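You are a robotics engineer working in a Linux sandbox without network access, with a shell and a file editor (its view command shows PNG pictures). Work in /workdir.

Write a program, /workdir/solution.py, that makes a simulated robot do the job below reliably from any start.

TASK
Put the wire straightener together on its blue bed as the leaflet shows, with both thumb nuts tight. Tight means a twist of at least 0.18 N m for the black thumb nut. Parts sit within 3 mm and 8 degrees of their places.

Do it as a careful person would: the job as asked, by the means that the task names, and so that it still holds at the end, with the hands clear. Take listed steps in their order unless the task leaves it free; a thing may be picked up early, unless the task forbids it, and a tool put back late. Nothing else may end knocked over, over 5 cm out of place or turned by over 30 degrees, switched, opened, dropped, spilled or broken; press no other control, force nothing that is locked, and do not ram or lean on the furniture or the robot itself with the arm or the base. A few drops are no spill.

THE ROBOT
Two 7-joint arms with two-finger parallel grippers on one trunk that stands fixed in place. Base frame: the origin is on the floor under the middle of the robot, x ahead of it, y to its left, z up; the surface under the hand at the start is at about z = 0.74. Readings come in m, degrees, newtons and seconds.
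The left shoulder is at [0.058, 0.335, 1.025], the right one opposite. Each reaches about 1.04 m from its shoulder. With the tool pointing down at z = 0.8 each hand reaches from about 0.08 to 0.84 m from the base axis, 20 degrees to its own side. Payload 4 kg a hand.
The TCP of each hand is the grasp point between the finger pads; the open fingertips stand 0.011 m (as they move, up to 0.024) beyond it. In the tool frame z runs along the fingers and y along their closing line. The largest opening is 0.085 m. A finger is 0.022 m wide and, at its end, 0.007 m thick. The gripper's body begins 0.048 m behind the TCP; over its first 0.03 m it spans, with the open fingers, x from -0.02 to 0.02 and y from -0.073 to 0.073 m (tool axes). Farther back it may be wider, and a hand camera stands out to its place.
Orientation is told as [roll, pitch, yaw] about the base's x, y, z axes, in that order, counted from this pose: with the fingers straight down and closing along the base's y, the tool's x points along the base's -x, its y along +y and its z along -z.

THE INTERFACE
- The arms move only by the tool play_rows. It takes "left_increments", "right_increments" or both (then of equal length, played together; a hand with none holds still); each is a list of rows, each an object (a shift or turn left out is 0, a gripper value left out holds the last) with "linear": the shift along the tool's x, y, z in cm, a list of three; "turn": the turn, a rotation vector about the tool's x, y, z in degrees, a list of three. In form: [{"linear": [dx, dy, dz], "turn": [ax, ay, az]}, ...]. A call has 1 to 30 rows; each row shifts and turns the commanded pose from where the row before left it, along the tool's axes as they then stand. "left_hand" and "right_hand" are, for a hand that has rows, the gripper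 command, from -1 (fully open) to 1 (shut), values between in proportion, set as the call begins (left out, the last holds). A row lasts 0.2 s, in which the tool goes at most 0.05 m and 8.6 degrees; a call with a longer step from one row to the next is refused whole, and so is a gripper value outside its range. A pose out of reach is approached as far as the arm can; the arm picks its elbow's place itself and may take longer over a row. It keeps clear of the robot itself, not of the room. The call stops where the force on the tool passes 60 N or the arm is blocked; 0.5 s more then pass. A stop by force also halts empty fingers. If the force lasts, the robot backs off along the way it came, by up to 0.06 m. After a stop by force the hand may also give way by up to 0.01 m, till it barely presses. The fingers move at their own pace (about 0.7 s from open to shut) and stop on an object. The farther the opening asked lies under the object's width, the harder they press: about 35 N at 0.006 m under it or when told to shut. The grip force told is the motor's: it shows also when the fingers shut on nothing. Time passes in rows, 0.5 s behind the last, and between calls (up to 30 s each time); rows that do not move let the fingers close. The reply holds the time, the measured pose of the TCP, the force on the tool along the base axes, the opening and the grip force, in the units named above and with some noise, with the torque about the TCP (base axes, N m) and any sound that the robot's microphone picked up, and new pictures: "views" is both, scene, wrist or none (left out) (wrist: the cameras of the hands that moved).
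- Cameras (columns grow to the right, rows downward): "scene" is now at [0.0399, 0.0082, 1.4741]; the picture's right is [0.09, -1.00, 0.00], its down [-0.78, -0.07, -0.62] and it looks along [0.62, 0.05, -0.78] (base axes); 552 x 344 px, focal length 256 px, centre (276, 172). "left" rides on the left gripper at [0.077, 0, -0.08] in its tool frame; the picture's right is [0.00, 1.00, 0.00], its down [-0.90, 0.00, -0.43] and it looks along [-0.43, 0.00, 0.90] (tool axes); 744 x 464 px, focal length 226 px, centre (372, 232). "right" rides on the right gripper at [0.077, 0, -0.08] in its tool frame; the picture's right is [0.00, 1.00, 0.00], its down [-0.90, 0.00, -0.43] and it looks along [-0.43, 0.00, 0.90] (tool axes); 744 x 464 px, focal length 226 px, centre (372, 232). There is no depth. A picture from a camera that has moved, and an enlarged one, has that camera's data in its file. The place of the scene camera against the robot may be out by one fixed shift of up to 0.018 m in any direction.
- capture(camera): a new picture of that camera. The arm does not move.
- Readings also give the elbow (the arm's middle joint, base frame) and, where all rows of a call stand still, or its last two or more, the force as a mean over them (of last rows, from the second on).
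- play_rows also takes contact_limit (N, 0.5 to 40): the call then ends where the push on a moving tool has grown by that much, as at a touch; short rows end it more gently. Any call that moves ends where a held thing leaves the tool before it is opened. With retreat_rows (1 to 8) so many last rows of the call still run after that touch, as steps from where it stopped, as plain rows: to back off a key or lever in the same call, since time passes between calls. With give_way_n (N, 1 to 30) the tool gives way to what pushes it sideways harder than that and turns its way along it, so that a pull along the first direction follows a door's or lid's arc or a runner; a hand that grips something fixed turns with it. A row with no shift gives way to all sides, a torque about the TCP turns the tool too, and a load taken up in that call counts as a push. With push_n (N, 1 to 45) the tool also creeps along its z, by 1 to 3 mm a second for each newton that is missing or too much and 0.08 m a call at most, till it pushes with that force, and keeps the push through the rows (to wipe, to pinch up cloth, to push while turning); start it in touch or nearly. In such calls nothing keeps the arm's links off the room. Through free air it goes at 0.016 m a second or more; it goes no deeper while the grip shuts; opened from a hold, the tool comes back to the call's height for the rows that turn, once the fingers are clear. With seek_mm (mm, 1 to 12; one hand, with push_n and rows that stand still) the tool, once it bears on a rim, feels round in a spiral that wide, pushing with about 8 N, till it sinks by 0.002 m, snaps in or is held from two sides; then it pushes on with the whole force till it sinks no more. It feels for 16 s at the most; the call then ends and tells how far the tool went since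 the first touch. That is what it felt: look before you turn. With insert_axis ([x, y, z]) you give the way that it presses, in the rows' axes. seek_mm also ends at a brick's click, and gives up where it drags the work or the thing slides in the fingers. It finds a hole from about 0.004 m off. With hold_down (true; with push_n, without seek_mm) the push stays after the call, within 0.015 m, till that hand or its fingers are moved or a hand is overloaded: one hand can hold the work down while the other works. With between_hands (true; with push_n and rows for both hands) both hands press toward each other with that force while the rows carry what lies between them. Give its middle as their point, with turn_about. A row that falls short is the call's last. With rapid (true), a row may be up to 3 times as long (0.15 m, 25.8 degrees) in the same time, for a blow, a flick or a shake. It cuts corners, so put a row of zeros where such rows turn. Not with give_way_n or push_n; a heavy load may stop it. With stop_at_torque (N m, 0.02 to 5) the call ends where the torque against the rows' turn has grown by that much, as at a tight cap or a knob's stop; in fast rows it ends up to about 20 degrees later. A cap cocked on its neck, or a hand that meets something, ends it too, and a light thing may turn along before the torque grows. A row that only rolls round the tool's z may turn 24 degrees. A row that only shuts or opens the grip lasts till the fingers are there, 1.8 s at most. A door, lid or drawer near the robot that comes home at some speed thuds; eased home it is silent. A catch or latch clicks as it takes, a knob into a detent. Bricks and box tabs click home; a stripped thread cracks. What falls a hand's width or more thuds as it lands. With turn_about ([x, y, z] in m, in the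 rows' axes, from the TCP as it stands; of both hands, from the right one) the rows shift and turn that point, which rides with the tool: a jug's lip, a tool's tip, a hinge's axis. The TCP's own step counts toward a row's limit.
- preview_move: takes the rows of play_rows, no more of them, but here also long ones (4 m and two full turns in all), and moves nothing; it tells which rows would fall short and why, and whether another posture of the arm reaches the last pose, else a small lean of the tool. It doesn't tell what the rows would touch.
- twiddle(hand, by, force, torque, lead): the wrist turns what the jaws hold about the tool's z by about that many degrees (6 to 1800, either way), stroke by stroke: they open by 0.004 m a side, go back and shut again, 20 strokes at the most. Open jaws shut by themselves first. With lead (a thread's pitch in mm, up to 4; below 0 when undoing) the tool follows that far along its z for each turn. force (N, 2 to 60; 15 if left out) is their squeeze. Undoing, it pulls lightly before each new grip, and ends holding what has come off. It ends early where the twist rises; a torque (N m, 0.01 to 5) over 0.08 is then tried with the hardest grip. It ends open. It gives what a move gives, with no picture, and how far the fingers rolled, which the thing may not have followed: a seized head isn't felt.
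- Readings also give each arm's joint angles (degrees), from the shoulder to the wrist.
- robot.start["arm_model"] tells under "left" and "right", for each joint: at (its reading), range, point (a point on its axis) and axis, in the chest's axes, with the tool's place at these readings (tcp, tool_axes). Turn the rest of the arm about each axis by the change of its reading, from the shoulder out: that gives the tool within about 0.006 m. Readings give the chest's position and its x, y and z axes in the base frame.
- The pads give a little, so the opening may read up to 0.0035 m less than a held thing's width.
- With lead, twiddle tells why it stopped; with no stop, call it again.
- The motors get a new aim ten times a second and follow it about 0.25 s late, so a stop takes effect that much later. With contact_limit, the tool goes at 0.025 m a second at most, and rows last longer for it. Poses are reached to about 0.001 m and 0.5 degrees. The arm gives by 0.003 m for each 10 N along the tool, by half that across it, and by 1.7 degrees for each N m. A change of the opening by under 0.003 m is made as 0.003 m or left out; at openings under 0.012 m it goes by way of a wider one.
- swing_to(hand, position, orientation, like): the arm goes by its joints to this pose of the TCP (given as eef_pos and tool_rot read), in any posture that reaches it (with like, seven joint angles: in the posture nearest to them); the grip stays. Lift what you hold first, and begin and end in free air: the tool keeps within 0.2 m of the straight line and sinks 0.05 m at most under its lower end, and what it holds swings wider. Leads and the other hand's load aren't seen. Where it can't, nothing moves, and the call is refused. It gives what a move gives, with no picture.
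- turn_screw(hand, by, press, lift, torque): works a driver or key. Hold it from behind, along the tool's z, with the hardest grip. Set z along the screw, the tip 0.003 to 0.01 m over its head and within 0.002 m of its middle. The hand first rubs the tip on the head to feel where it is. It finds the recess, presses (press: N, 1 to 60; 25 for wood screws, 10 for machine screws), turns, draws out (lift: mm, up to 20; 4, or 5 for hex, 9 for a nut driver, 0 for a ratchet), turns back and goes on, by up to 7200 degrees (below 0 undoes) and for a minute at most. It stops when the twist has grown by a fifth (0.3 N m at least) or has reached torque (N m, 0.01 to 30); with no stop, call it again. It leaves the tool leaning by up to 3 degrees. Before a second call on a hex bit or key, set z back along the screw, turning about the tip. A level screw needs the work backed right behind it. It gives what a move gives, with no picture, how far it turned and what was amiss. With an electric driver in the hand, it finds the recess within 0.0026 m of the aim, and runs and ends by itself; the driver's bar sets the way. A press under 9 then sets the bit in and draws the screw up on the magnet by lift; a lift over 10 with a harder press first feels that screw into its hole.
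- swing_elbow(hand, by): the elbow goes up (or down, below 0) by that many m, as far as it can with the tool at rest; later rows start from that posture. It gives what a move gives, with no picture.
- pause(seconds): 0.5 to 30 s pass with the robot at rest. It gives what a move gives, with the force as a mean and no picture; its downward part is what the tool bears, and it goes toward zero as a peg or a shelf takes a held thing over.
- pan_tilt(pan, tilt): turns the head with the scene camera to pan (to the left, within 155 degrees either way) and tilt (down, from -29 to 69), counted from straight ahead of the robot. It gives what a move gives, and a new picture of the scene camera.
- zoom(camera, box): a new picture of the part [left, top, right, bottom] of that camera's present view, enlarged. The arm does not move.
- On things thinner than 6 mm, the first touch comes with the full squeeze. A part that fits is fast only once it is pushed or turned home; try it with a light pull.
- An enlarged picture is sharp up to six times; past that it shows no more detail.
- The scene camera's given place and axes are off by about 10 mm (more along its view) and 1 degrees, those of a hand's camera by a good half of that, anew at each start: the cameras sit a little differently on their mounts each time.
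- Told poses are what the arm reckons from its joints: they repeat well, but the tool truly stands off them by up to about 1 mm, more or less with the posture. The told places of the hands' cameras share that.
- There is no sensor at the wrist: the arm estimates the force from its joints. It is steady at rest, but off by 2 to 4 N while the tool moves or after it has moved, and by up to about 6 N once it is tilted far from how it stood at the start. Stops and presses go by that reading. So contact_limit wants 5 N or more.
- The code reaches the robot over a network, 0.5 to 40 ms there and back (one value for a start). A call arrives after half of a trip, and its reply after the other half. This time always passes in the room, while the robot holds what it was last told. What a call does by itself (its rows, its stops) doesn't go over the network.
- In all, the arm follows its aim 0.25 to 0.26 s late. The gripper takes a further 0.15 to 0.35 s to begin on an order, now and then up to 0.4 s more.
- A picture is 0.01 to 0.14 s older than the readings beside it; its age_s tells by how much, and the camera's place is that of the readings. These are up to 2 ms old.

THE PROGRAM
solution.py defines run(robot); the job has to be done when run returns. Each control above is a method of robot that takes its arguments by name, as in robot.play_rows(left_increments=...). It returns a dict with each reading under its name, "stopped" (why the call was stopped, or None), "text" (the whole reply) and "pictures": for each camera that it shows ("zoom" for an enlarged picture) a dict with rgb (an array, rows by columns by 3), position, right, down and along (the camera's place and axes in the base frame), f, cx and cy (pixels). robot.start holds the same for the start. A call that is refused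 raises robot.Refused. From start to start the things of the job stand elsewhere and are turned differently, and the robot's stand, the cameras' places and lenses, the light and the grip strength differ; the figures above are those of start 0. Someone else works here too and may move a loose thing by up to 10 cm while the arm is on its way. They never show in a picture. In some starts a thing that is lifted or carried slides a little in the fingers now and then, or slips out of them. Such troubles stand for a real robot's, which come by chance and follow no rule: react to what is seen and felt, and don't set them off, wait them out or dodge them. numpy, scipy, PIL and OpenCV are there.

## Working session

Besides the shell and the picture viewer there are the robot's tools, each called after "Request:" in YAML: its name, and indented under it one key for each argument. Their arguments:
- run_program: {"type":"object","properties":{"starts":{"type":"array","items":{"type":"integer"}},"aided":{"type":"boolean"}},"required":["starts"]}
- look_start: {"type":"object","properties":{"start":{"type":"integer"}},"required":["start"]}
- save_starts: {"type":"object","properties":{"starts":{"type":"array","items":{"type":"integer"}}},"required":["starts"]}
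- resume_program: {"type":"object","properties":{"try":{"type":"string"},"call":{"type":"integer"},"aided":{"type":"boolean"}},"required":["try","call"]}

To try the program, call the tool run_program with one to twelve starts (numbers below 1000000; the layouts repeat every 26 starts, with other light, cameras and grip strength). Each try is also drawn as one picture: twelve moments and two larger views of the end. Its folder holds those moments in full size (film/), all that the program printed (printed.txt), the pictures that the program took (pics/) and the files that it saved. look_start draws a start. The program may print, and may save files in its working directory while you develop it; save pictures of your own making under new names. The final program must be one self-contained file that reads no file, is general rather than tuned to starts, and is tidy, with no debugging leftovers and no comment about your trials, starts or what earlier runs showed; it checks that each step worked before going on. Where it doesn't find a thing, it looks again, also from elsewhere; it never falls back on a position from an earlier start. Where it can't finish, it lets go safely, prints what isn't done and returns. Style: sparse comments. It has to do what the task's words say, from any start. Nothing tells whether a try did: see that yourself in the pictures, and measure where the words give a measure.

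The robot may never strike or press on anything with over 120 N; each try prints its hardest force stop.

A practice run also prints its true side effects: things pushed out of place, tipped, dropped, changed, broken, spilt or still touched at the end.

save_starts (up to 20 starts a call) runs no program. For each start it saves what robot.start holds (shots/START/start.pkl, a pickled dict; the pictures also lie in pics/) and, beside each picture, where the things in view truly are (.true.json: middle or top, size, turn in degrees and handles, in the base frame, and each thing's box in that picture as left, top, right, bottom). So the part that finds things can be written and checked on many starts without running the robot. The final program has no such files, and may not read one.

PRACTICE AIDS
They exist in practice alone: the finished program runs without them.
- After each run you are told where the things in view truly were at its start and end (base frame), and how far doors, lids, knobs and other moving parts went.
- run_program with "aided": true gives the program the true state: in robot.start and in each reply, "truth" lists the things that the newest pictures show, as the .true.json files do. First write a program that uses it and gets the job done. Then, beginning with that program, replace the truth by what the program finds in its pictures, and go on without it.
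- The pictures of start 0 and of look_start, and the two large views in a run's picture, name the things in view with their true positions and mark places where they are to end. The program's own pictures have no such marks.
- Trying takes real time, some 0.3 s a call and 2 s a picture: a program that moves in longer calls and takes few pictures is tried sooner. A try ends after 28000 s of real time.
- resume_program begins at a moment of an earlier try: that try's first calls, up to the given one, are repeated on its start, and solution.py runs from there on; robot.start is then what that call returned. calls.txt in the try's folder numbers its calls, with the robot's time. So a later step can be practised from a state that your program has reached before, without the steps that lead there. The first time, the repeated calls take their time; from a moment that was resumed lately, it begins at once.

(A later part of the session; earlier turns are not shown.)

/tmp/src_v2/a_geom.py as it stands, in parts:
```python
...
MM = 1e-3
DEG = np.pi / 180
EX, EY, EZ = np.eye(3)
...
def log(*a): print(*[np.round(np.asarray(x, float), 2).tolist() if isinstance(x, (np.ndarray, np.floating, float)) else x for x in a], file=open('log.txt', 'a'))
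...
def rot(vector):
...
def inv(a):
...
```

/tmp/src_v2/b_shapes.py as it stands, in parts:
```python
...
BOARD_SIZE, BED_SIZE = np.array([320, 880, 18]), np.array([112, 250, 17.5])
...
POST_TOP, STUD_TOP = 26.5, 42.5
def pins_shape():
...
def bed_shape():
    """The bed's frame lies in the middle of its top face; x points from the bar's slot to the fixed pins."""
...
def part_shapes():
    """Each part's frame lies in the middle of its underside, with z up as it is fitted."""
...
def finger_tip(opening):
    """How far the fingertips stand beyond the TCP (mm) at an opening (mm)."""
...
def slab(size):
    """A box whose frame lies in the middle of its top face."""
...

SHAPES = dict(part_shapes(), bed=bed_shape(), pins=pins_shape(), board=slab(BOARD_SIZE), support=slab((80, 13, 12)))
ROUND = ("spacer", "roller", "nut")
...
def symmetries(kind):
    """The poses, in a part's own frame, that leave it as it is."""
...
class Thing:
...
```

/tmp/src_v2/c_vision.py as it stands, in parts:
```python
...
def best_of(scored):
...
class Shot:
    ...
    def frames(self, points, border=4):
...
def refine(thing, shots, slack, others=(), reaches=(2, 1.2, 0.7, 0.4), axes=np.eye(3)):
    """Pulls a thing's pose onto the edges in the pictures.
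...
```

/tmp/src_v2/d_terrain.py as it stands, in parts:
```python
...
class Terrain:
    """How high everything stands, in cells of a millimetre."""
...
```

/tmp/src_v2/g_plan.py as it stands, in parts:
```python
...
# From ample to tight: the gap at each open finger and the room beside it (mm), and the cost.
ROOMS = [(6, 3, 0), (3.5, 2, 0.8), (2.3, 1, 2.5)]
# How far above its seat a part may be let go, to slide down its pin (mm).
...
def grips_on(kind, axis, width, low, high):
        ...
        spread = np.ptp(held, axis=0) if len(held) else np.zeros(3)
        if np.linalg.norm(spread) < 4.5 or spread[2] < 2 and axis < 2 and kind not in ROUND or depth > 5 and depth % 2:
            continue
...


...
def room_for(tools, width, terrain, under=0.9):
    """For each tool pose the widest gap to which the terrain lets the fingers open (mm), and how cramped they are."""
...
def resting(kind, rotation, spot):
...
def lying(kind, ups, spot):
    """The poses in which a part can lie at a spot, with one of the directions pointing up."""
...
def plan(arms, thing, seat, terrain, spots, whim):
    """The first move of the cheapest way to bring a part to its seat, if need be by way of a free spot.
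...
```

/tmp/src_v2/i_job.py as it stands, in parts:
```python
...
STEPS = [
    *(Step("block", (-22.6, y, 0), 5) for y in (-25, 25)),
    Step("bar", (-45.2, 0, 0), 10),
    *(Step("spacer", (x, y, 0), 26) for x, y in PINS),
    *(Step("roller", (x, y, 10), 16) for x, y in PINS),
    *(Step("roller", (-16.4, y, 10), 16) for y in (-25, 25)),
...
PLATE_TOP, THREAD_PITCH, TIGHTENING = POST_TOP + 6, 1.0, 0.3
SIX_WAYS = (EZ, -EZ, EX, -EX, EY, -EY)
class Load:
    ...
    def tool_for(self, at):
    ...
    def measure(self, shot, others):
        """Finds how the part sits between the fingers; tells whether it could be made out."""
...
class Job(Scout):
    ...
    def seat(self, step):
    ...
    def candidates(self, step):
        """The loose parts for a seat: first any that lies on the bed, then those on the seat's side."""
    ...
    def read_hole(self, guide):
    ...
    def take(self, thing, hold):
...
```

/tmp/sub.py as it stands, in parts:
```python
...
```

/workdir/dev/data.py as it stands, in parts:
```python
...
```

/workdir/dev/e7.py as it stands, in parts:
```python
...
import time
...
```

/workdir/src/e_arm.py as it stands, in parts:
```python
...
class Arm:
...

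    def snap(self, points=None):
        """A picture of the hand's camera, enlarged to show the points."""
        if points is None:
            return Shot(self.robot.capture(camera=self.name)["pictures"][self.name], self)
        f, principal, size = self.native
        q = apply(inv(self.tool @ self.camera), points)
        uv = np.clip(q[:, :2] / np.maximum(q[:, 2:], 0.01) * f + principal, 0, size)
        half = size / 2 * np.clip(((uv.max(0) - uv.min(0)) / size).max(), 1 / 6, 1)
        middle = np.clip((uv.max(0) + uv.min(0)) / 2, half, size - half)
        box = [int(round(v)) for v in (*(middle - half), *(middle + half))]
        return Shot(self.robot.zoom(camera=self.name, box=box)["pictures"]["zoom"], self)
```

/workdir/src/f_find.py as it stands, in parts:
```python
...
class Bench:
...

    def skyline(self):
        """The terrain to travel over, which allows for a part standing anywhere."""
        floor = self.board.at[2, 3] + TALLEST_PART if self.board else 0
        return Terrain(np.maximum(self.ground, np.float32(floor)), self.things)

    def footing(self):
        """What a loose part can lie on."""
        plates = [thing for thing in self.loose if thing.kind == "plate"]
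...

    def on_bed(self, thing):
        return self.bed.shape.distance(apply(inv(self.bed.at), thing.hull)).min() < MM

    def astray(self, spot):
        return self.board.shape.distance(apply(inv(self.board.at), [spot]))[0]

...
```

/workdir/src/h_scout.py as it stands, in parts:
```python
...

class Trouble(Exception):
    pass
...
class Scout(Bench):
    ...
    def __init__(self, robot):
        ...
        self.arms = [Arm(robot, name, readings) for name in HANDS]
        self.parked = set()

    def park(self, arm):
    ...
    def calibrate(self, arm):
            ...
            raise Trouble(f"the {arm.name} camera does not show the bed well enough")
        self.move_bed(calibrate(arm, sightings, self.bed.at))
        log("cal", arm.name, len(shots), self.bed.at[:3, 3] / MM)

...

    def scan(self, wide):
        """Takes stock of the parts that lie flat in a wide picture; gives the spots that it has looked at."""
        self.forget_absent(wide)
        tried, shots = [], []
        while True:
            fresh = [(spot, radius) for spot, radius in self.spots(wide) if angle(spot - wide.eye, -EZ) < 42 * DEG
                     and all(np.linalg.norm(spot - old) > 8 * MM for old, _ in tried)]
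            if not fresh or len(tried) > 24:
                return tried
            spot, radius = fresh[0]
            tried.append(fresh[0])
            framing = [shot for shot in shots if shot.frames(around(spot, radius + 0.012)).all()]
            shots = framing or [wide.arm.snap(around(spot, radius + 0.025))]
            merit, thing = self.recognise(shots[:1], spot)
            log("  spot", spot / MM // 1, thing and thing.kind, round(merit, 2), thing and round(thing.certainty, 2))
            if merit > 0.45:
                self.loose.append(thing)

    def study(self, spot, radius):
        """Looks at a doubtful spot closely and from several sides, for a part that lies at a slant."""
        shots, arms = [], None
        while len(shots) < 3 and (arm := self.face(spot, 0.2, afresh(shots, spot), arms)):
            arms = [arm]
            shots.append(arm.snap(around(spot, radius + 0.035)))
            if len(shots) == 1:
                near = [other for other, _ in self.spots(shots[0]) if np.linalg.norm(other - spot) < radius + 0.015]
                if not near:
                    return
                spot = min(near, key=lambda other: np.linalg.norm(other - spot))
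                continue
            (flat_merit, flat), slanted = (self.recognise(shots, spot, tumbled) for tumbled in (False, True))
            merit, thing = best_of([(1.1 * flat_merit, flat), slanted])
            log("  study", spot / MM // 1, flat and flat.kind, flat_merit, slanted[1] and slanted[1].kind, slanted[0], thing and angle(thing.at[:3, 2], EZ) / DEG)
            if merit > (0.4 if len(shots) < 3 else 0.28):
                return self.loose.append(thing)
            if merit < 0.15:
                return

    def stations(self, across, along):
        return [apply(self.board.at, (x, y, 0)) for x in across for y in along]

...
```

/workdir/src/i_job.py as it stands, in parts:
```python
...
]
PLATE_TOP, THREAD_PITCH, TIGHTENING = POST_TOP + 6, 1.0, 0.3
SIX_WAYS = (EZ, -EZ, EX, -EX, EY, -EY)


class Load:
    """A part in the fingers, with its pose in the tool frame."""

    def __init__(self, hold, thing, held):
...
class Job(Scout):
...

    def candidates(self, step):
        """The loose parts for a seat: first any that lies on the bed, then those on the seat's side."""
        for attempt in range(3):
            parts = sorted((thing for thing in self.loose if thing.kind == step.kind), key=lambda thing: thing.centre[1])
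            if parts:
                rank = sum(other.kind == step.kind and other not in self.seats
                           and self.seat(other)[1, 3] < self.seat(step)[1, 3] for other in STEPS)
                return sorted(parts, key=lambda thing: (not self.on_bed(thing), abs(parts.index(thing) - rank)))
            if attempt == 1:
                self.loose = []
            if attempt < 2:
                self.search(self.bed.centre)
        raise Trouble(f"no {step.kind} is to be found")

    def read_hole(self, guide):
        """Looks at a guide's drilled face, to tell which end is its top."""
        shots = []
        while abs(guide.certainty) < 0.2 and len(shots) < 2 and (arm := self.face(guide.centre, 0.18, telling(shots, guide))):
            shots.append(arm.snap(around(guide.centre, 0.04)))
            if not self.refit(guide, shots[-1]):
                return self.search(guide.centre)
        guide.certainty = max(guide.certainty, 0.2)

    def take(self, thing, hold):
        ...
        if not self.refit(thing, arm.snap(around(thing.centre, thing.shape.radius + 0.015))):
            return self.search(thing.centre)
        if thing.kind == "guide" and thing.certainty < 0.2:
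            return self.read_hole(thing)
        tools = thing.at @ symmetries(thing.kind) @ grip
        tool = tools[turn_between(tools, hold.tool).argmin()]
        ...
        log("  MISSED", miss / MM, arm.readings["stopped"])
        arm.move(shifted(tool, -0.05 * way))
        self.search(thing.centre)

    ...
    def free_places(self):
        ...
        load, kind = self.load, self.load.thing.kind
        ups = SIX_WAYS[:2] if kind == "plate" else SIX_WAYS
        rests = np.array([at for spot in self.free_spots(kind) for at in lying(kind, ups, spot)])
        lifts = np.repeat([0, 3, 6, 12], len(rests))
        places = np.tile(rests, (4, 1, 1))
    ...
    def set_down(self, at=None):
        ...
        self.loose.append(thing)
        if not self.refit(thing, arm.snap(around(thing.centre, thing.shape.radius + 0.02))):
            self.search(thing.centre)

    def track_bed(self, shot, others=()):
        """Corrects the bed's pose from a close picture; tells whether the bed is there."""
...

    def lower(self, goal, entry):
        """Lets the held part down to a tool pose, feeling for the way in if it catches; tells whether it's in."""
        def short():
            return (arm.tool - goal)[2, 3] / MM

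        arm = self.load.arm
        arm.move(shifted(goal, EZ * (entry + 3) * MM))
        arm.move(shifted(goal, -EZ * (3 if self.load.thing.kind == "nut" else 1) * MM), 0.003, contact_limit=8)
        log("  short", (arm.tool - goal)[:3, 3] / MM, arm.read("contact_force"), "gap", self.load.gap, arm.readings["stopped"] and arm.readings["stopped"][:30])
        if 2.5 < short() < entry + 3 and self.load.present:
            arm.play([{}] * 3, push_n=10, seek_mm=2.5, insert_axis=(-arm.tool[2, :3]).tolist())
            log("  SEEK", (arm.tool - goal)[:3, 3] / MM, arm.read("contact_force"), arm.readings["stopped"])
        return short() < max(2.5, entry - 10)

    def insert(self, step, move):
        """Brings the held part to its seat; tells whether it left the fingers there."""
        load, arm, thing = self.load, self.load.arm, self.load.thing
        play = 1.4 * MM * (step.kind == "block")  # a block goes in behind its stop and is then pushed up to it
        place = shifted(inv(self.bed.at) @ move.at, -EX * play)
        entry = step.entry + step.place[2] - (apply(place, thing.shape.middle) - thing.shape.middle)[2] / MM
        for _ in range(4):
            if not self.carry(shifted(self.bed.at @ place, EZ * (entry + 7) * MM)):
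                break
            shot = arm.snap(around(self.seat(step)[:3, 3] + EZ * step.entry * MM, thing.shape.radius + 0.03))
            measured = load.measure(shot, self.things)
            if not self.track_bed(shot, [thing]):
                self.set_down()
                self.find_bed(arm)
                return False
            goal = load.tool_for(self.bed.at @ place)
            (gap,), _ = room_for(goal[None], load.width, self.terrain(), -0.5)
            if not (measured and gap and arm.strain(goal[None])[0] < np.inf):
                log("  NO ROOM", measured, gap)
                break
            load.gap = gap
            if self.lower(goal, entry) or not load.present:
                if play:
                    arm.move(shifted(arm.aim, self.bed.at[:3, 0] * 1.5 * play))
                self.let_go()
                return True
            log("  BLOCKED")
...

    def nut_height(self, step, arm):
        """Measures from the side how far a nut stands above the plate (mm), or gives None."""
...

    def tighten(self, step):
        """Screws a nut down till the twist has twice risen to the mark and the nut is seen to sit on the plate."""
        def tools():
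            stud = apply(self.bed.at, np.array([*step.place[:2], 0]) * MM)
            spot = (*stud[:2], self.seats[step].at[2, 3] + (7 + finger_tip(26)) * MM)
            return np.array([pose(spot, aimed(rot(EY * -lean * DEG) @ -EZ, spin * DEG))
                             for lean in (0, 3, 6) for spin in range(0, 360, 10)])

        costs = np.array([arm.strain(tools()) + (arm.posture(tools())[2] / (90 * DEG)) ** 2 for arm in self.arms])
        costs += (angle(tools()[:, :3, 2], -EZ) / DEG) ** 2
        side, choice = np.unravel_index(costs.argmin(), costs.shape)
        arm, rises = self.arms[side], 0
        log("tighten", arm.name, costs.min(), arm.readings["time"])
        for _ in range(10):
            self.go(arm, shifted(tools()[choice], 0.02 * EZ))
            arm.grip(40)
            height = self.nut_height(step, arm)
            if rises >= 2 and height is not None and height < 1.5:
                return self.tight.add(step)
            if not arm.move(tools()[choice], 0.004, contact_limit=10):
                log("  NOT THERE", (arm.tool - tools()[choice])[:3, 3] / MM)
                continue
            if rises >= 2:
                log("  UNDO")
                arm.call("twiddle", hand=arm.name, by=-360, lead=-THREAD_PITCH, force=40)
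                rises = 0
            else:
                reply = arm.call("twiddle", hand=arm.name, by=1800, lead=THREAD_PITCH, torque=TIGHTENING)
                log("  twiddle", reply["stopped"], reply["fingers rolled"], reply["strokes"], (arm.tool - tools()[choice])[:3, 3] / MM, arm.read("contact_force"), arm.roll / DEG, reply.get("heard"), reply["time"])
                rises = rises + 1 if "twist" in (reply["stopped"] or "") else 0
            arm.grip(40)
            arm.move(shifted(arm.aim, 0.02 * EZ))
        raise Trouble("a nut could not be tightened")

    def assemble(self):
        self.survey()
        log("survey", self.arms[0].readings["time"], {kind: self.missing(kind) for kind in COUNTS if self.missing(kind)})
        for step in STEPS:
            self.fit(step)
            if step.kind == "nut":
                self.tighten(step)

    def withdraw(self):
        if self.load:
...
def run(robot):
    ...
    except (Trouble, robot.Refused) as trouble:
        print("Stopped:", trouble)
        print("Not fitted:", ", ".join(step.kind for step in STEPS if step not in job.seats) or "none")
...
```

```bash
cd /workdir && python3 - <<'EOF'
exec(open('/tmp/sub.py').read())
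f = 'src/h_scout.py'
between(f, "    def scan(self, wide):", None, '''    def scan(self, wide):
        """Takes stock of the parts that lie flat in a wide picture; gives the spots that it has looked at."""
        self.forget_absent(wide)
        tried, shots = [], []
        while self.lacking() and len(tried) < 24:
            fresh = [(spot, radius) for spot, radius in self.spots(wide) if angle(spot - wide.eye, -EZ) < 42 * DEG
                     and all(np.linalg.norm(spot - old) > 8 * MM for old, _ in tried)]
            if not fresh:
                break
            spot, radius = fresh[0]
            tried.append(fresh[0])
            if not self.over_bed(spot):
                framing = [shot for shot in shots if shot.frames(around(spot, radius + 0.012)).all()]
                shots = framing or [wide.arm.snap(around(spot, radius + 0.025))]
                merit, thing = self.recognise(shots[:1], spot, self.lacking())
                log("  spot", spot / MM // 1, thing and thing.kind, round(merit, 2), thing and round(thing.certainty, 2))
                if merit > 0.45:
                    self.loose.append(thing)
        return tried

    def study(self, spot, radius, patience=1):
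        """Looks at a doubtful spot closely and from several sides, for a part that may lie at a slant."""
        shots, blanks, arms = [], [], None
        while self.lacking() and len(shots) < 3 and len(blanks) < patience:
            if not (arm := self.face(spot, 0.2, afresh(shots + blanks, spot), arms)):
                return
            arms, shot = [arm], arm.snap(around(spot, radius + 0.035))
            if shots:
                shots.append(shot)
                flat, slanted = (self.recognise(shots, spot, self.lacking(), tumbled) for tumbled in (False, True))
                merit, thing = best_of([(1.05 * flat[0], flat[1]), slanted])
                log("  study", len(shots), spot / MM // 1, flat[1] and flat[1].kind, flat[0], slanted[1] and slanted[1].kind, slanted[0], thing and angle(thing.at[:3, 2], EZ) / DEG)
                if merit > (0.55 if len(shots) < 3 else 0.3):
                    return self.loose.append(thing)
                if merit < 0.12:
                    return
            elif near := [entry for entry in self.spots(shot) if np.linalg.norm(entry[0] - spot) < radius + 0.015]:
                (spot, radius), shots = near[0], [shot]
            else:
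                log("  blank", spot / MM // 1)
                blanks.append(shot)

    def resolve(self, doubts, near, studied):
        """Studies the doubtful spots, the likeliest first, for as long as parts are missing."""
        def unlikelihood(doubt):
            return self.astray(doubt[0]) / 0.05 + np.linalg.norm(doubt[0] - near) / 0.3 - min(doubt[1], 0.015) / 0.01

        for spot, radius in sorted(doubts, key=unlikelihood):
            if not self.accounts_for(spot) and all(np.linalg.norm(spot - old) > 0.015 for old in studied):
                studied.append(spot)
                self.study(spot, radius)

    def stations(self, across, along):
        return [apply(self.board.at, (x, y, 0)) for x in across for y in along]

    def sweep(self, stations, near, studied):
        doubts = []
        for station in sorted(stations, key=lambda station: np.linalg.norm(station - near)):
            if self.lacking() and (wide := self.overlook(station)):
                doubts += self.scan(wide)
        self.resolve(doubts, near, studied)

    def search(self, near):
        """Looks for missing parts: first near a place, then all over the board, then on the table round it."""
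        near, studied = np.r_[near[:2], self.board.at[2, 3]], []
        if wide := self.overlook(near):
            self.resolve([doubt for doubt in self.scan(wide) if np.linalg.norm(doubt[0] - near) < 0.2], near, studied)
        if self.over_bed(near, 0.02):
            self.study(near + 0.04 * EZ, 0.05, 3)
        self.sweep(self.stations(*ON_BOARD), near, studied)
        self.sweep(self.stations(*ROUND_BOARD), near, studied)

    def survey(self):
        self.map_table([self.find_bed(self.arms[1])])
        for arm in self.arms[::-1]:
            self.calibrate(arm)
        wides, doubts, studied = [], [], []
        for station in self.stations(*ON_BOARD):
            if wide := self.overlook(station):
                wides.append(wide)
                self.map_table(wides)
                doubts += self.scan(wide)
        self.resolve(doubts, self.bed.centre, studied)
        self.sweep(self.stations(*ROUND_BOARD), self.bed.centre, studied)
        for plate in (thing for thing in self.loose if thing.kind == "plate"):
            supports = [Thing("support", plate.at @ pose((0, y, 0))) for y in (-0.055, 0.055)]
            self.ground = Terrain(self.ground, supports).layers[0]
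''')
sub(f, '''class Trouble(Exception):''', '''# Where wide pictures are taken: places across the board and along it, from its middle.
ON_BOARD, ROUND_BOARD = ((0,), (0, 0.3, -0.3)), ((-0.25, 0.1), (-0.5, -0.17, 0.17, 0.5))


class Trouble(Exception):''')
sub(f, '''        self.move_bed(calibrate(arm, sightings, self.bed.at))
''', '''        self.datum = calibrate(arm, sightings, self.bed.at)
        self.move_bed(self.datum)
''')
sub(f, "        self.parked = set()\n", "        self.parked, self.datum = set(), None\n")
f = 'src/f_find.py'
between(f, "    def on_bed(self", "    def astray", '''    def over_bed(self, point, margin=0.005):
        return (np.abs(apply(inv(self.bed.at), point)[:2]) < BED_SIZE[:2] * MM / 2 + margin).all()

''')
f = 'src/g_plan.py'
sub(f, "ROOMS = [(6, 3, 0), (3.5, 2, 0.8), (2.3, 1, 2.5)]", "ROOMS = [(6, 3, 0), (3.5, 2, 0.8), (2.3, 1, 2.5), (1.7, 0, 8)]")
sub(f, "np.linalg.norm(spread) < 4.5 or", "np.linalg.norm(spread) < 2.3 or")
f = 'src/i_job.py'
between(f, "    def candidates(self, step):", "    def read_hole", '''    def candidates(self, step):
        """The loose parts for a seat: first any that lies on the bed, then those on the seat's side."""
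        for attempt in range(3):
            parts = sorted((thing for thing in self.loose if thing.kind == step.kind), key=lambda thing: thing.centre[1])
            if parts:
                rank = sum(other.kind == step.kind and other not in self.seats
                           and self.seat(other)[1, 3] < self.seat(step)[1, 3] for other in STEPS)
                return sorted(parts, key=lambda thing: (not self.over_bed(thing.centre), abs(parts.index(thing) - rank)))
            if attempt == 1:
                self.loose = []
            if attempt < 2:
                self.search(self.bed.centre)
        raise Trouble(f"no {step.kind} is to be found")

    def look_again(self, thing):
        """Finds a part anew that isn't as it was thought to be."""
        if thing in self.loose:
            self.loose.remove(thing)
        self.study(thing.centre, thing.shape.radius)
        self.search(thing.centre)

''')
sub(f, '''                return self.search(guide.centre)
        guide.certainty''', '''                return self.look_again(guide)
        guide.certainty''')
sub(f, '''            return self.search(thing.centre)
        if thing.kind == "guide" and thing.certainty < 0.2:
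            return self.read_hole(thing)
''', '''            return self.look_again(thing)
        if thing.kind == "guide" and thing.certainty < 0.2:
            return
''')
sub(f, '''        arm.move(shifted(tool, -0.05 * way))
        self.search(thing.centre)''', '''        arm.move(shifted(tool, -0.05 * way))
        self.look_again(thing)''')
sub(f, '''thing.shape.radius + 0.02))):
            self.search(thing.centre)''', '''thing.shape.radius + 0.02))):
            self.look_again(thing)''')
sub(f, '''        ups = SIX_WAYS[:2] if kind == "plate" else SIX_WAYS
        rests = np.array([at for spot in self.free_spots(kind) for at in lying(kind, ups, spot)])
''', '''        rests = np.array([at for spot in self.free_spots(kind) for at in lying(kind, UPS[kind], spot)])
        rests = (rests[:, None] @ symmetries(kind)[::2 if kind in ROUND else 1]).reshape(-1, 4, 4)
''')
sub(f, "SIX_WAYS = (EZ, -EZ, EX, -EX, EY, -EY)\n", "")
between(f, "    def track_bed(self", "    def lower(", '''    def track_bed(self, shot, others):
        """Finds the bed's place as this picture shows it; tells whether the bed is there."""
        bed, others = Thing("bed", self.datum), [*self.fitted, *others]
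        score = refine(bed, [shot], (1, 1, 0.05, 0.02, 0.02, 0.3), others, (2.5, 1.5, 1, 0.7, 0.4))
        log("  bed", round(score, 2), (bed.at - self.datum)[:3, 3] / MM)
        self.move_bed(bed.at if score > 0.35 else self.datum)
        return score > 0.35

''')
between(f, "    def lower(", "    def nut_height", '''    def lower(self, goal, entry):
        """Lets the held part down to a tool pose, feeling for the way in if it catches; tells whether it's in."""
        def short():
            return (arm.tool - goal)[2, 3] / MM

        arm = self.load.arm
        arm.move(shifted(goal, EZ * (entry + 3) * MM))
        arm.move(shifted(goal, -EZ * (3 if self.load.thing.kind == "nut" else 1) * MM), 0.003, contact_limit=8)
        log("  short", (arm.tool - goal)[:3, 3] / MM, arm.read("contact_force"), "gap", self.load.gap, arm.readings["stopped"] and arm.readings["stopped"][20:60])
        if 2.5 < short() < entry + 3 and self.load.present:
            arm.play([{}] * 3, push_n=10, seek_mm=2.5, insert_axis=(-arm.tool[2, :3]).tolist())
            log("  SEEK", (arm.tool - goal)[:3, 3] / MM, arm.read("contact_force"), arm.readings["stopped"] and arm.readings["stopped"][20:60])
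        return short() < max(2.5, entry - 10)

    def insert(self, step, move):
        """Brings the held part to its seat and checks it there."""
        load, arm, thing = self.load, self.load.arm, self.load.thing
        play = 1.4 * MM * (step.kind == "block")  # a block goes in behind its stop and is then pushed up to it
        place = shifted(inv(self.bed.at) @ move.at, -EX * play)
        entry = step.entry + step.place[2] - (apply(place, thing.shape.middle) - thing.shape.middle)[2] / MM
        for _ in range(3):
            arrived = self.carry(shifted(self.bed.at @ place, EZ * (entry + 7) * MM))
            if not load.present and np.linalg.norm((arm.tool - move.put.tool)[:2, 3]) < 0.015:
                log("  LOST at seat")
                return self.release(step)
            if not arrived:
                return self.set_down()
            shot = arm.snap(around(self.seat(step)[:3, 3] + EZ * step.entry * MM, thing.shape.radius + 0.03))
            measured = load.measure(shot, self.things)
            if not self.track_bed(shot, [thing]):
                self.set_down()
                self.find_bed(arm)
                return self.calibrate(arm)
            goal = load.tool_for(self.bed.at @ place)
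            (gap,), _ = room_for(goal[None], load.width, self.terrain(), -0.5)
            if not (measured and gap and arm.strain(goal[None])[0] < np.inf):
                log("  NO ROOM", measured, gap)
                return self.set_down()
            load.gap = gap
            if self.lower(goal, entry) or not load.present:
                if play and load.present:
                    arm.move(shifted(arm.aim, self.bed.at[:3, 0] * 1.5 * play))
                return self.release(step)
            log("  BLOCKED")
        self.set_down()
        self.review()

    def release(self, step):
        arm = self.load.arm
        self.let_go()
        if not self.seated(step, arm):
            self.review()
            self.search(self.seat(step)[:3, 3])

    def seated(self, step, arm):
        """Looks whether a part sits the right way round on its seat, from up to three sides, and takes note of it."""
        thing, shots, found = Thing(step.kind, self.seat(step)), [], False
        rise = 1.5 if step.kind == "nut" else 0.3
        self.seats.pop(step, None)
        while arm and len(shots) < 3:
            shots.append(arm.snap(around(thing.centre, thing.shape.radius + 0.03)))
            trial = Thing(step.kind, self.seat(step))
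            self.track_bed(shots[-1], [trial])
            trial.at = self.seat(step)
            score = refine(trial, shots[-1:], (1, 1, rise, 1, 1, 2), self.things, (1.2, 0.7, 0.4))
            off = inv(self.seat(step)) @ trial.at
            if score > 0.5 and is_home(step, off):
                found, thing.at = True, trial.at
                thing.certainty += evidence(trial, shots[-1:], self.things)
            log("  seated", step.kind, round(score, 2), round(thing.certainty, 2), off[:3, 3] / MM, rotvec(off) / DEG)
            if found and abs(thing.certainty) > 0.15:
                break
            arm = len(shots) < 3 and self.face(thing.centre, 0.18, telling(shots, thing))
        if found and thing.certainty > -0.15:
            self.seats[step] = thing
        return step in self.seats

    def review(self):
        """Checks the fitted parts that nothing covers or holds; gives the steps that have come undone."""
        undone = []
        for index, step in enumerate(STEPS[:-3]):
            if step in self.seats:
                centre, later = self.seats[step].centre, [self.seats[s] for s in STEPS[index + 1:] if s in self.seats]
                if not any(other.hides(centre[None], centre + EZ)[0] for other in later):
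                    arm = self.face(centre, 0.2, telling([], self.seats[step]))
                    if arm and not self.seated(step, arm):
                        undone.append(step)
        log("  REVIEW", [step.kind for step in undone])
        return undone

    def choose(self, step, whim):
        """The next part to move and its move. A part of another kind that lies on the bed is cleared away first."""
        strays = [thing for thing in self.loose if thing.kind != step.kind and self.over_bed(thing.centre)]
        for thing in strays or self.candidates(step):
            if thing.kind == "guide" and thing.certainty < 0.2:
                self.read_hole(thing)
                if thing not in self.loose:
                    return None, None
            spots = self.free_spots(thing.kind)
            goal = resting(thing.kind, self.bed.at[:3, :3], spots[0]) if strays else self.seat(step)
            move = plan(self.arms, thing, goal, self.terrain(thing), spots, whim)
            log(thing.kind, step.place, "t", self.arms[0].readings["time"], "at", thing.centre / MM // 1, move.pick.arm.name, "cost", move.cost, move.final, "lean", angle(move.pick.tool[:3, 2], -EZ) // DEG, angle(move.put.tool[:3, 2], -EZ) // DEG)
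            if move.cost < np.inf:
                return thing, move._replace(final=move.final and not strays)
            if self.over_bed(thing.centre):
                break
        return thing, None

    def advance(self, step, whim):
        """Makes one move toward getting a part onto its seat."""
        thing, move = self.choose(step, whim)
        if move:
            self.take(thing, move.pick)
        elif thing:
            self.jostle(thing, whim)
            self.look_again(thing)
        if self.load and move.final:
            self.insert(step, move)
        elif self.load:
            self.set_down(move.at)

    def jostle(self, thing, whim):
        log("  JOSTLE")

''')
between(f, "    def tighten(self", "    def withdraw", '''    def tighten(self, step):
        """Screws a nut down till it turns no more and is seen to sit on the plate."""
        def tools():
            stud = apply(self.bed.at, np.array([*step.place[:2], 0]) * MM)
            spot = (*stud[:2], self.seats[step].at[2, 3] + (7 + finger_tip(26)) * MM)
            return np.array([pose(spot, aimed(rot(EY * -lean * DEG) @ -EZ, spin * DEG))
                             for lean in (0, 3, 6) for spin in range(0, 360, 10)])

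        costs = np.array([arm.strain(tools()) + (arm.posture(tools())[2] / (90 * DEG)) ** 2 for arm in self.arms])
        costs += (angle(tools()[:, :3, 2], -EZ) / DEG) ** 2
        side, choice = np.unravel_index(costs.argmin(), costs.shape)
        arm, firm = self.arms[side], False
        log("tighten", arm.name, costs.min(), arm.readings["time"])
        for _ in range(7):
            if not self.go(arm, shifted(tools()[choice], 0.02 * EZ)):
                return
            arm.grip(40)
            height = self.nut_height(step, arm)
            if height is None:
                self.seated(step, arm)
                return
            if firm and height < 1.5:
                return self.tight.add(step)
            if not arm.move(tools()[choice], 0.004, contact_limit=10):
                log("  NOT THERE", (arm.tool - tools()[choice])[:3, 3] / MM)
            elif firm:  # it has bound before reaching the plate
                log("  UNDO")
                arm.call("twiddle", hand=arm.name, by=-360, lead=-THREAD_PITCH, force=40)
                firm = False
            else:
                reply = arm.call("twiddle", hand=arm.name, by=1800, lead=THREAD_PITCH, torque=SNUG)
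                log("  twiddle", reply["stopped"], reply["fingers rolled"], reply["strokes"], (arm.tool - tools()[choice])[:3, 3] / MM, arm.read("contact_force"), arm.roll / DEG, reply.get("heard"), reply["time"])
                firm = "twist" in (reply["stopped"] or "") or height < 0.5
                if firm:
                    reply = arm.call("twiddle", hand=arm.name, by=300, torque=FIRM)
                    log("  firm", reply["stopped"], reply["fingers rolled"], reply["strokes"], reply.get("heard"), reply["time"])
            arm.grip(40)
            arm.move(shifted(arm.aim, 0.02 * EZ))

    def pending(self, steps):
        return [step for step in steps if step not in self.seats or step.kind == "nut" and step not in self.tight]

    def assemble(self):
        self.survey()
        log("survey", self.arms[0].readings["time"], self.lacking())
        attempts = collections.Counter()
        for stage in (STEPS[:-3], STEPS):
            while steps := self.pending(stage) or self.review():
                step = steps[0]
                attempts[step] += 1
                if attempts[step] > 20:
                    raise Trouble(f"a {step.kind} could not be fitted")
                if step in self.seats:
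                    self.tighten(step)
                else:
                    self.advance(step, 0.7 * max(attempts[step] - 3, 0))

''')
sub(f, "PLATE_TOP, THREAD_PITCH, TIGHTENING = POST_TOP + 6, 1.0, 0.3\n", '''PLATE_TOP, THREAD_PITCH = POST_TOP + 6, 1.0
SNUG, FIRM = 0.3, 0.42  # N m


def is_home(step, off):
    """Whether a part that is off its seat by this pose counts as fitted. A block must leave room for the bar."""
    x, y, z = off[:3, 3] / MM
    return (np.hypot(x, y) < 2.2 and z < (4 if step.kind == "nut" else 1.5) and angle(off[:3, 2], EZ) < 5 * DEG
            and (step.kind != "block" or x > -1.2))
''')
EOF
./build.sh; sed -n '/def nut_height/,/def tighten/p' src/i_job.py
```

```text
    def nut_height(self, step, arm):
        """Measures from the side how far a nut stands above the plate (mm), or gives None."""
        nut = self.seats.pop(step)
        shot = arm.snap(around(nut.centre, 0.05))
        self.track_bed(shot, [nut])
        tries = []
        for height in range(0, 10):
            trial = Thing("nut", self.bed.at @ pose(np.array([*step.place[:2], PLATE_TOP + height]) * MM))
            tries.append((refine(trial, [shot], (0.15, 0.15, 1, 0.3, 0.3, 1), self.things, (1, 0.6, 0.4)), trial))
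        score, trial = best_of(tries)
        self.seats[step] = trial if score > 0.3 else nut
        height = (inv(self.bed.at) @ trial.at)[2, 3] / MM - PLATE_TOP
        log("  nut height", score, height)
        return height if score > 0.3 else None

    def tighten(self, step):
```

```bash
cd /workdir && python3 - <<'EOF'
exec(open('/tmp/sub.py').read())
f = 'src/i_job.py'
between(f, "    def nut_height(self", "    def tighten(", '''    def nut_height(self, step, arm):
        """Measures from the side how far a nut stands above the plate (mm); gives None if it isn't on its stud."""
        nut, shots = self.seats.pop(step), []
        while arm:
            shots.append(arm.snap(around(nut.centre, 0.05)))
            self.track_bed(shots[-1], [nut])
            trials = [Thing("nut", self.bed.at @ pose(np.array([*step.place[:2], PLATE_TOP + z]) * MM)) for z in range(10)]
            slack = (0.15, 0.15, 1, 0.3, 0.3, 1)
            score, trial = best_of((refine(t, shots[-1:], slack, self.things, (1, 0.6, 0.4)), t) for t in trials)
            log("  nut height", score, (inv(self.bed.at) @ trial.at)[2, 3] / MM - PLATE_TOP)
            if score > 0.45:
                self.seats[step] = trial
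                return (inv(self.bed.at) @ trial.at)[2, 3] / MM - PLATE_TOP
            arm = len(shots) < 4 and self.face(nut.centre, 0.18, afresh(shots, nut.centre))
        return None

''')
sub(f, '''            if not self.go(arm, shifted(tools()[choice], 0.02 * EZ)):
                return
            arm.grip(40)
            height = self.nut_height(step, arm)
            if height is None:
                self.seated(step, arm)
                return
            if firm and height < 1.5:
                return self.tight.add(step)
''', '''            self.go(arm, shifted(tools()[choice], 0.02 * EZ))
            arm.grip(40)
            height = self.nut_height(step, arm)
            if height is None:
                return
            if firm and height < 1.5:
                return self.tight.add(step)
            if not self.go(arm, shifted(tools()[choice], 0.02 * EZ)):
                return
''')
between(f, "\n\ndef is_home(step, off):", "\n\nclass Load:", "")
sub(f, "is_home(step, off):", "self.is_home(step, off):")
sub(f, '''    def seated(self, step, arm):''', '''    def is_home(self, step, off):
        """Whether a part that is off its seat by this pose counts as fitted. A block must leave room for the bar."""
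        x, y, z = off[:3, 3] / MM
        in_the_way = step.kind == "block" and STEPS[2] not in self.seats and x < -1.2
        return np.hypot(x, y) < 2.2 and z < 1.5 + 2.5 * (step.kind == "nut") and angle(off[:3, 2], EZ) < 5 * DEG and not in_the_way

    def seated(self, step, arm):''')
sub(f, '''            self.review()
            self.search(self.seat(step)[:3, 3])
''', '''            self.search(self.seat(step)[:3, 3])
            self.review()
''')
sub(f, "for other in later):", "for other in later + self.loose):")
sub(f, '''            if not load.present and np.linalg.norm((arm.tool - move.put.tool)[:2, 3]) < 0.015:
                log("  LOST at seat")
                return self.release(step)
            if not arrived:
                return self.set_down()
            shot = arm.snap(around(self.seat(step)[:3, 3] + EZ * step.entry * MM, thing.shape.radius + 0.03))
''', '''            shot = arrived and arm.snap(around(self.seat(step)[:3, 3] + EZ * step.entry * MM, thing.shape.radius + 0.03))
            if not load.present and np.linalg.norm((arm.tool - move.put.tool)[:2, 3]) < 0.015:
                log("  LOST at seat")
                return self.release(step)
            if not arrived:
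                return self.set_down()
''')
f = 'src/e_arm.py'
between(f, "    def snap(self", None, '''    def snap(self, points=None):
        """A picture of the hand's camera, enlarged to show the points."""
        if points is None:
            reply = self.robot.capture(camera=self.name)
        else:
            f, principal, size = self.native
            q = apply(inv(self.tool @ self.camera), points)
            uv = np.clip(q[:, :2] / np.maximum(q[:, 2:], 0.01) * f + principal, 0, size)
            half = size / 2 * np.clip(((uv.max(0) - uv.min(0)) / size).max(), 1 / 6, 1)
            middle = np.clip((uv.max(0) + uv.min(0)) / 2, half, size - half)
            reply = self.robot.zoom(camera=self.name, box=[int(round(v)) for v in (*(middle - half), *(middle + half))])
        self.readings.update(reply)
        return Shot(reply["pictures"][self.name if points is None else "zoom"], self)
''')
f = 'src/f_find.py'
between(f, "    def skyline(self):", "    def footing", '''    def skyline(self):
        """The terrain to travel over, which allows for a part standing anywhere and for a missing one on the bed."""
        floor = self.board.at[2, 3] + TALLEST_PART if self.board else 0
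        heap = [Thing("heap", shifted(self.bed.at, 0.055 * EZ))] if self.bed and self.lacking() else []
        return Terrain(np.maximum(self.ground, np.float32(floor)), self.things + heap)

''')
sub('src/b_shapes.py', '''SHAPES = dict(part_shapes(), bed=bed_shape(), pins=pins_shape(), board=slab(BOARD_SIZE), support=slab((80, 13, 12)))''',
'''SHAPES = dict(part_shapes(), bed=bed_shape(), pins=pins_shape(), heap=slab(BED_SIZE), board=slab(BOARD_SIZE),
              support=slab((80, 13, 12)))''')
EOF
cat > dev/t_drop.py <<'EOF'


import pickle
SEED, DROPS = @SEED@, @DROPS@
def pack(shot):
    return dict(rgb=shot.rgb, told=shot.told, f=shot.f, principal=shot.principal, hand=shot.arm.name, opening=shot.opening_then,
                mount=shot.arm.mount, bracket=shot.arm.bracket, truth=shot.truth)
_snap = Arm.snap
def snap2(self, points=None):
    shot = _snap(self, points)
    shot.truth, shot.opening_then = self.readings.get("truth"), self.opening
    return shot
Arm.snap = snap2
def thing_data(t):
    return (t.kind, t.at, t.tumbled, t.certainty)


class Dropper(Job):
    count = 0
    def state(self):
        return dict(bed=self.bed.at, board=self.board.at, loose=[thing_data(t) for t in self.loose], seats=[(STEPS.index(s), thing_data(t)) for s, t in self.seats.items()])
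    def dump(self, tag, **data):
        self.count += 1
        pickle.dump(dict(self.state(), **data), open(f"d{self.count:03d}_{tag}.pk", "wb"))
        log("  dump", self.count, tag)
    def recognise(self, shots, spot, kinds, tumbled=False):
        out = super().recognise(shots, spot, kinds, tumbled)
        if tumbled:
            self.dump("study", shots=[pack(s) for s in shots], spot=spot, kinds=kinds)
        return out
    def spots(self, shot):
        out = super().spots(shot)
        if self.dropped and not hasattr(shot, "dumped"):
            shot.dumped = True
            self.dump("spots", shots=[pack(shot)], found=out)
        return out
    def jostle(self, thing, whim):
        self.dump("jostle", thing=self.loose.index(thing), readings={k: v for k, v in self.arms[0].readings.items() if k != "pictures"})
        return super().jostle(thing, whim)
    def insert(self, step, move):
        index = STEPS.index(step)
        if index in DROPS and index not in self.dropped:
            self.dropped.add(index)
            load, arm, rng = self.load, self.load.arm, self.rng
            points = apply(load.held, np.vstack([load.thing.shape.hull, load.thing.shape.points]))
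            hover = load.tool_for(shifted(move.at, EZ * (step.entry + 7) * MM))
            mode = rng.choice(["hover", "route", "anywhere"], p=(0.25, 0.45, 0.3))
            if mode == "hover":
                hover = shifted(hover, np.r_[rng.normal(0, 1.5, 2), 0] * MM)
            elif mode == "anywhere":
                hover = shifted(hover, np.r_[(apply(self.bed.at, rng.uniform(-1, 1, 3) * (0.055, 0.11, 0)) - move.at[:3, 3])[:2], 0.02])
            for other in self.arms:
                if other is not arm:
                    self.park(other)
            self.parked.discard(arm)
            poses = arm.route(hover, self.skyline(), points)
            over = [k for k, p in enumerate(poses) if self.over_bed((p @ load.held)[:3, 3], 0.012)] or [len(poses) - 1]
            k = rng.choice(over) if mode == "route" else len(poses) - 1
            if arm.follow(poses[:k + 1]) and load.present:
                log("  FAKE DROP", mode, (inv(self.bed.at) @ arm.tool @ load.held)[:3, 3] / MM)
                arm.grip(load.width + 6)
                arm.grip(0)
                if load.present:
                    log("  still held")
                if not load.present and mode != "hover":
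                    return self.lose()
        return super().insert(step, move)
    def tighten(self, step):
        self.tight.add(step)


def run(robot):
    job = Dropper(robot)
    job.dropped, job.rng = set(), np.random.default_rng([SEED, int(1e4 * robot.start["left_eef_pos"][0])])
    try:
        job.assemble()
    except Trouble as trouble:
        print("Stopped:", trouble)
    job.withdraw()
    log("END", job.arms[0].readings["time"])
EOF
cat > dropbuild.sh <<'EOF'
#!/bin/bash
cd /workdir; sed "s/@SEED@/$1/; s/@DROPS@/$2/" dev/t_drop.py > /tmp/t_drop.py; ./build.sh /tmp/t_drop.py
EOF
chmod +x dropbuild.sh; ./dropbuild.sh 1 "range(16)"; python3 -m pyflakes solution.py 2>&1 | head; cat dev/e4.py | head -40; df -h /workdir | tail -1
```

```text
python3.13: No module named pyflakes
from data import *
import time
only=tuple(map(int,sys.argv[1:])) or None
ims=[]
for n,log,truth,bed in scenes(only):
    W=[e['shot'] for e in log if e['tag']=='wide']; Z=[e['shot'] for e in log if e['tag']=='zoom']
    B=Bench(); B.bed=bed; B.board=Thing('board',shifted(bed.at,-EZ*.0175)); refine(B.board,W,(30,30,0.05,0.02,0.02,2),reaches=(15,8,4,2,1))
    B.ground=map_ground(W,B.board); truth=[t for t in truth if t['name'] in KIND]
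    C=np.array([t['centre'] for t in truth]); t0=time.time(); rep=[]; good=[]
    for w in W:
        im=w.rgb.copy(); im[B.unexplained(w)]//=2
        for spot in B.spots(w):
            if np.linalg.norm((spot-w.eye)[:2])>0.36: continue
            cv2.circle(im,tuple(int(v) for v in w.project(spot)),9,(255,0,255),1)
            zs=[z for z in Z if np.allclose(z.told,w.told,atol=2e-3) and z.frames(spot+0.025*np.array([[1,1,0],[-1,-1,0],[1,-1,0],[-1,1,0]])).all()]
            k=np.linalg.norm(C-spot,axis=1).argmin() if len(C) else None
            near=k is not None and np.linalg.norm(C[k]-spot)<0.025
            if not zs:
                if not near: rep.append(f'?{spot[:2].round(2)}')
                continue
            if any(np.linalg.norm(t.centre-spot)<0.015 for t in B.loose): continue
            m,th=B.recognise(zs[:1],spot)
            ok=near and th is not None and KIND[truth[k]['name']]==th.kind and np.linalg.norm(C[k]-th.centre)<0.004 and abs(angle(th.at[:3,2],EZ)/DEG-truth[k]['tilt'])%(180 if th.kind in('spacer','roller','bar') else 360)<5
            if ok: good.append((th.kind,round(m,2))); B.loose.append(th)
            else: rep.append(f"\n   {'WRONG' if near else 'false'} {spot[:2].round(3)}  {th and th.kind} m{m:.2f} " + (f"true {truth[k]['name']} {truth[k]['tilt']} err {th and ((th.centre-C[k])*1000).round(0)}" if near else ''))
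        ims.append(im)
    print(n,len(good),'of',len(C),round(time.time()-t0),'s low:',[(k,float(m)) for k,m in good if m<.45],*rep)
sheet(ims[:6],cols=2,size=(744,464))
/dev/vda        252G  2.5G   79G   4% /
```

```bash
cd /workdir/dev && python3 - <<'EOF'
s=open('e4.py').read()
s=s.replace("for spot in B.spots(w):","for spot,_ in B.spots(w):").replace("B.recognise(zs[:1],spot)","B.recognise(zs[:1],spot,B.lacking())").replace("if k is not None and np.linalg.norm(C[k]-spot)<0.025","if k is not None and np.linalg.norm(C[k]-spot)<0.025")
open('e4.py','w').write(s)
EOF
time python3 e4.py 0 3 5 10 11 2>&1 | tail -40; python3 e7.py
```

```text
11 14 of 16 43 s low: [] 
   WRONG [0.49  0.062]  roller m0.24 true slide block 50 err [10.  2. 11.] ?[ 0.76 -0.11] ?[ 0.72 -0.23] ?[ 0.67 -0.4 ] ?[ 0.59 -0.4 ] ?[ 0.69 -0.44] ?[ 0.59 -0.42] ?[0.61 0.23] ?[0.6 0.1] ?[0.7  0.23] ?[0.74 0.18] ?[0.6  0.05]
0 9 of 16 35 s low: [] 
   WRONG [ 0.535 -0.159]  guide m0.78 true white wire guide 0 err [ 1. -0.  1.] ?[ 0.71 -0.2 ] ?[ 0.69 -0.35] ?[ 0.65 -0.54] ?[ 0.54 -0.51] ?[ 0.54 -0.52] ?[0.56 0.13] ?[ 0.61 -0.1 ]
10 10 of 16 43 s low: [] ?[ 0.81 -0.16] ?[ 0.69 -0.06] 
   false [ 0.884 -0.145]  block m0.24  ?[ 0.64 -0.46] ?[ 0.61 -0.45] ?[0.54 0.03] ?[0.63 0.13] ?[0.63 0.11] ?[0.45 0.45]
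3 16 of 16 46 s low: [] ?[ 0.76 -0.18] ?[ 0.84 -0.15] ?[ 0.69 -0.49] ?[ 0.59 -0.46] ?[ 0.59 -0.47] ?[0.61 0.18] ?[0.83 0.05]
5 15 of 16 42 s low: [] ?[ 0.71 -0.1 ] ?[ 0.68 -0.24] ?[ 0.79 -0.1 ] ?[ 0.64 -0.44] ?[ 0.54 -0.41] ?[ 0.53 -0.42] ?[0.56 0.22] ?[0.56 0.18] ?[0.65 0.23] ?[ 0.6 -0. ]
block 13608 10.9 [0.02 0.34 3.35]
bar 3807 4.6 [ 0.03  0.39 10.73]
spacer 1247 1.1 [ 0.06  0.72 11.02]
roller 1379 1.3 [ 0.03  0.52 11.02]
guide 10356 9.8 [0.03 0.32 2.36]
plate 1282 1.8 [0.04 2.47 5.57]
nut 2557 2.0 [ 0.06  0.61 10.88]
[436, 748]
dict_keys(['at', 'range', 'point', 'axis', 'slides', 'tcp', 'tool_axes']) [[-175.0, 175.0], [-126.0, 126.0], [-175.0, 175.0], [2.0, 145.0], [-175.0, 175.0], [-117.0, 117.0], [-175.0, 175.0]]
real	3m45.827s
user	3m34.632s
sys	0m11.169s
```

Request:
run_program:
  starts: [1,2]
  aided: true

```text
start 1: the program ran to its end; ended at 3256 s after 1447 calls; force stops 0; side effects: none; picture: runs/023_start1/film.png
truly, at the start (base frame, m): slide block middle [0.611, 0.094, 0.771], turned -63.0 degrees; white wire guide middle [0.558, -0.101, 0.773], turned -145.0 degrees; slide block middle [0.629, 0.325, 0.771], turned -90.0 degrees; white wire guide middle [0.63, -0.286, 0.773], turned 39.0 degrees; brass spacer middle [0.858, -0.019, 0.763], turned 91.0 degrees; brass spacer middle [0.732, 0.452, 0.763], turned 44.0 degrees; brass spacer middle [0.772, 0.453, 0.763], turned 9.0 degrees; grooved roller middle [0.799, 0.223, 0.765], turned -9.0 degrees; grooved roller middle [0.679, 0.232, 0.765], turned 15.0 degrees; grooved roller middle [0.714, 0.311, 0.765], turned -72.0 degrees; grooved roller middle [0.741, 0.38, 0.765], turned 122.0 degrees; grooved roller middle [0.66, 0.465, 0.765], turned 175.0 degrees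; red setting bar middle [0.7, -0.13, 0.771], turned -90.0 degrees; yellow keeper plate middle [0.8, -0.23, 0.773], turned -90.0 degrees; black thumb nut middle [0.735, -0.232, 0.766], turned -65.0 degrees; black thumb nut middle [0.672, -0.273, 0.766], turned 129.0 degrees
truly, at the end (base frame, m): white wire guide middle [0.705, -0.05, 0.79], turned -90.0 degrees; white wire guide middle [0.705, 0.17, 0.79], turned 90.0 degrees; grooved roller middle [0.722, 0.11, 0.792], turned 150.0 degrees; red setting bar middle [0.659, 0.06, 0.788], turned 90.0 degrees; yellow keeper plate middle [0.677, 0.055, 0.81], turned -91.0 degrees; black thumb nut middle [0.735, -0.232, 0.766], turned -65.0 degrees; black thumb nut middle [0.672, -0.273, 0.766], turned 129.0 degrees; green cloth middle [0.692, -0.562, 0.759], its own corners [[0.79, -0.643, 0.741], [0.701, -0.503, 0.744], [0.735, -0.471, 0.758], [0.56, -0.664, 0.741]], 31% lying open
Stopped: no plate is to be found

start 2: the program ran to its end; ended at 4361 s after 1663 calls; force stops 0; side effects: none; picture: runs/023_start2/film.png
truly, at the start (base frame, m): slide block middle [0.548, 0.253, 0.771], turned 162.0 degrees; white wire guide middle [0.417, -0.17, 0.746], turned 34.0 degrees; slide block middle [0.528, 0.356, 0.771], turned 48.0 degrees; white wire guide middle [0.484, -0.145, 0.773], turned 139.0 degrees; brass spacer middle [0.702, 0.236, 0.763], turned -171.0 degrees; brass spacer middle [0.686, 0.433, 0.763], turned 98.0 degrees; brass spacer middle [0.646, 0.286, 0.763], turned -99.0 degrees; grooved roller middle [0.708, 0.174, 0.765], turned -92.0 degrees; grooved roller middle [0.6, 0.346, 0.765], turned -83.0 degrees; grooved roller middle [0.751, 0.429, 0.765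], turned -30.0 degrees; grooved roller middle [0.757, 0.361, 0.765], turned 156.0 degrees; grooved roller middle [0.694, 0.481, 0.765], turned -12.0 degrees; red setting bar middle [0.714, -0.073, 0.771], turned 10.0 degrees; yellow keeper plate middle [0.7, -0.23, 0.773], turned -90.0 degrees; black thumb nut middle [0.624, -0.221, 0.766], turned 58.0 degrees; black thumb nut middle [0.575, -0.252, 0.766], turned 127.0 degrees
truly, at the end (base frame, m): white wire guide middle [0.417, -0.17, 0.746], turned 34.0 degrees; white wire guide middle [0.484, -0.145, 0.773], turned 139.0 degrees; grooved roller middle [0.622, 0.01, 0.792], turned 168.0 degrees; grooved roller middle [0.696, 1.027, 0.007], turned -41.0 degrees; grooved roller middle [0.588, 0.035, 0.792], turned -43.0 degrees; grooved roller middle [0.623, 0.06, 0.792], turned 51.0 degrees; grooved roller middle [0.622, 0.11, 0.792], turned -128.0 degrees; red setting bar middle [0.56, 0.059, 0.788], turned -90.0 degrees; yellow keeper plate middle [0.7, -0.23, 0.773], turned -90.0 degrees; black thumb nut middle [0.624, -0.221, 0.766], turned 58.0 degrees; black thumb nut middle [0.575, -0.252, 0.766], turned 127.0 degrees; green cloth middle [0.592, -0.562, 0.759], its own corners [[0.69, -0.643, 0.741], [0.601, -0.503, 0.744], [0.635, -0.471, 0.758], [0.46, -0.664, 0.741]], 31% lying open
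Stopped: no roller is to be found
```

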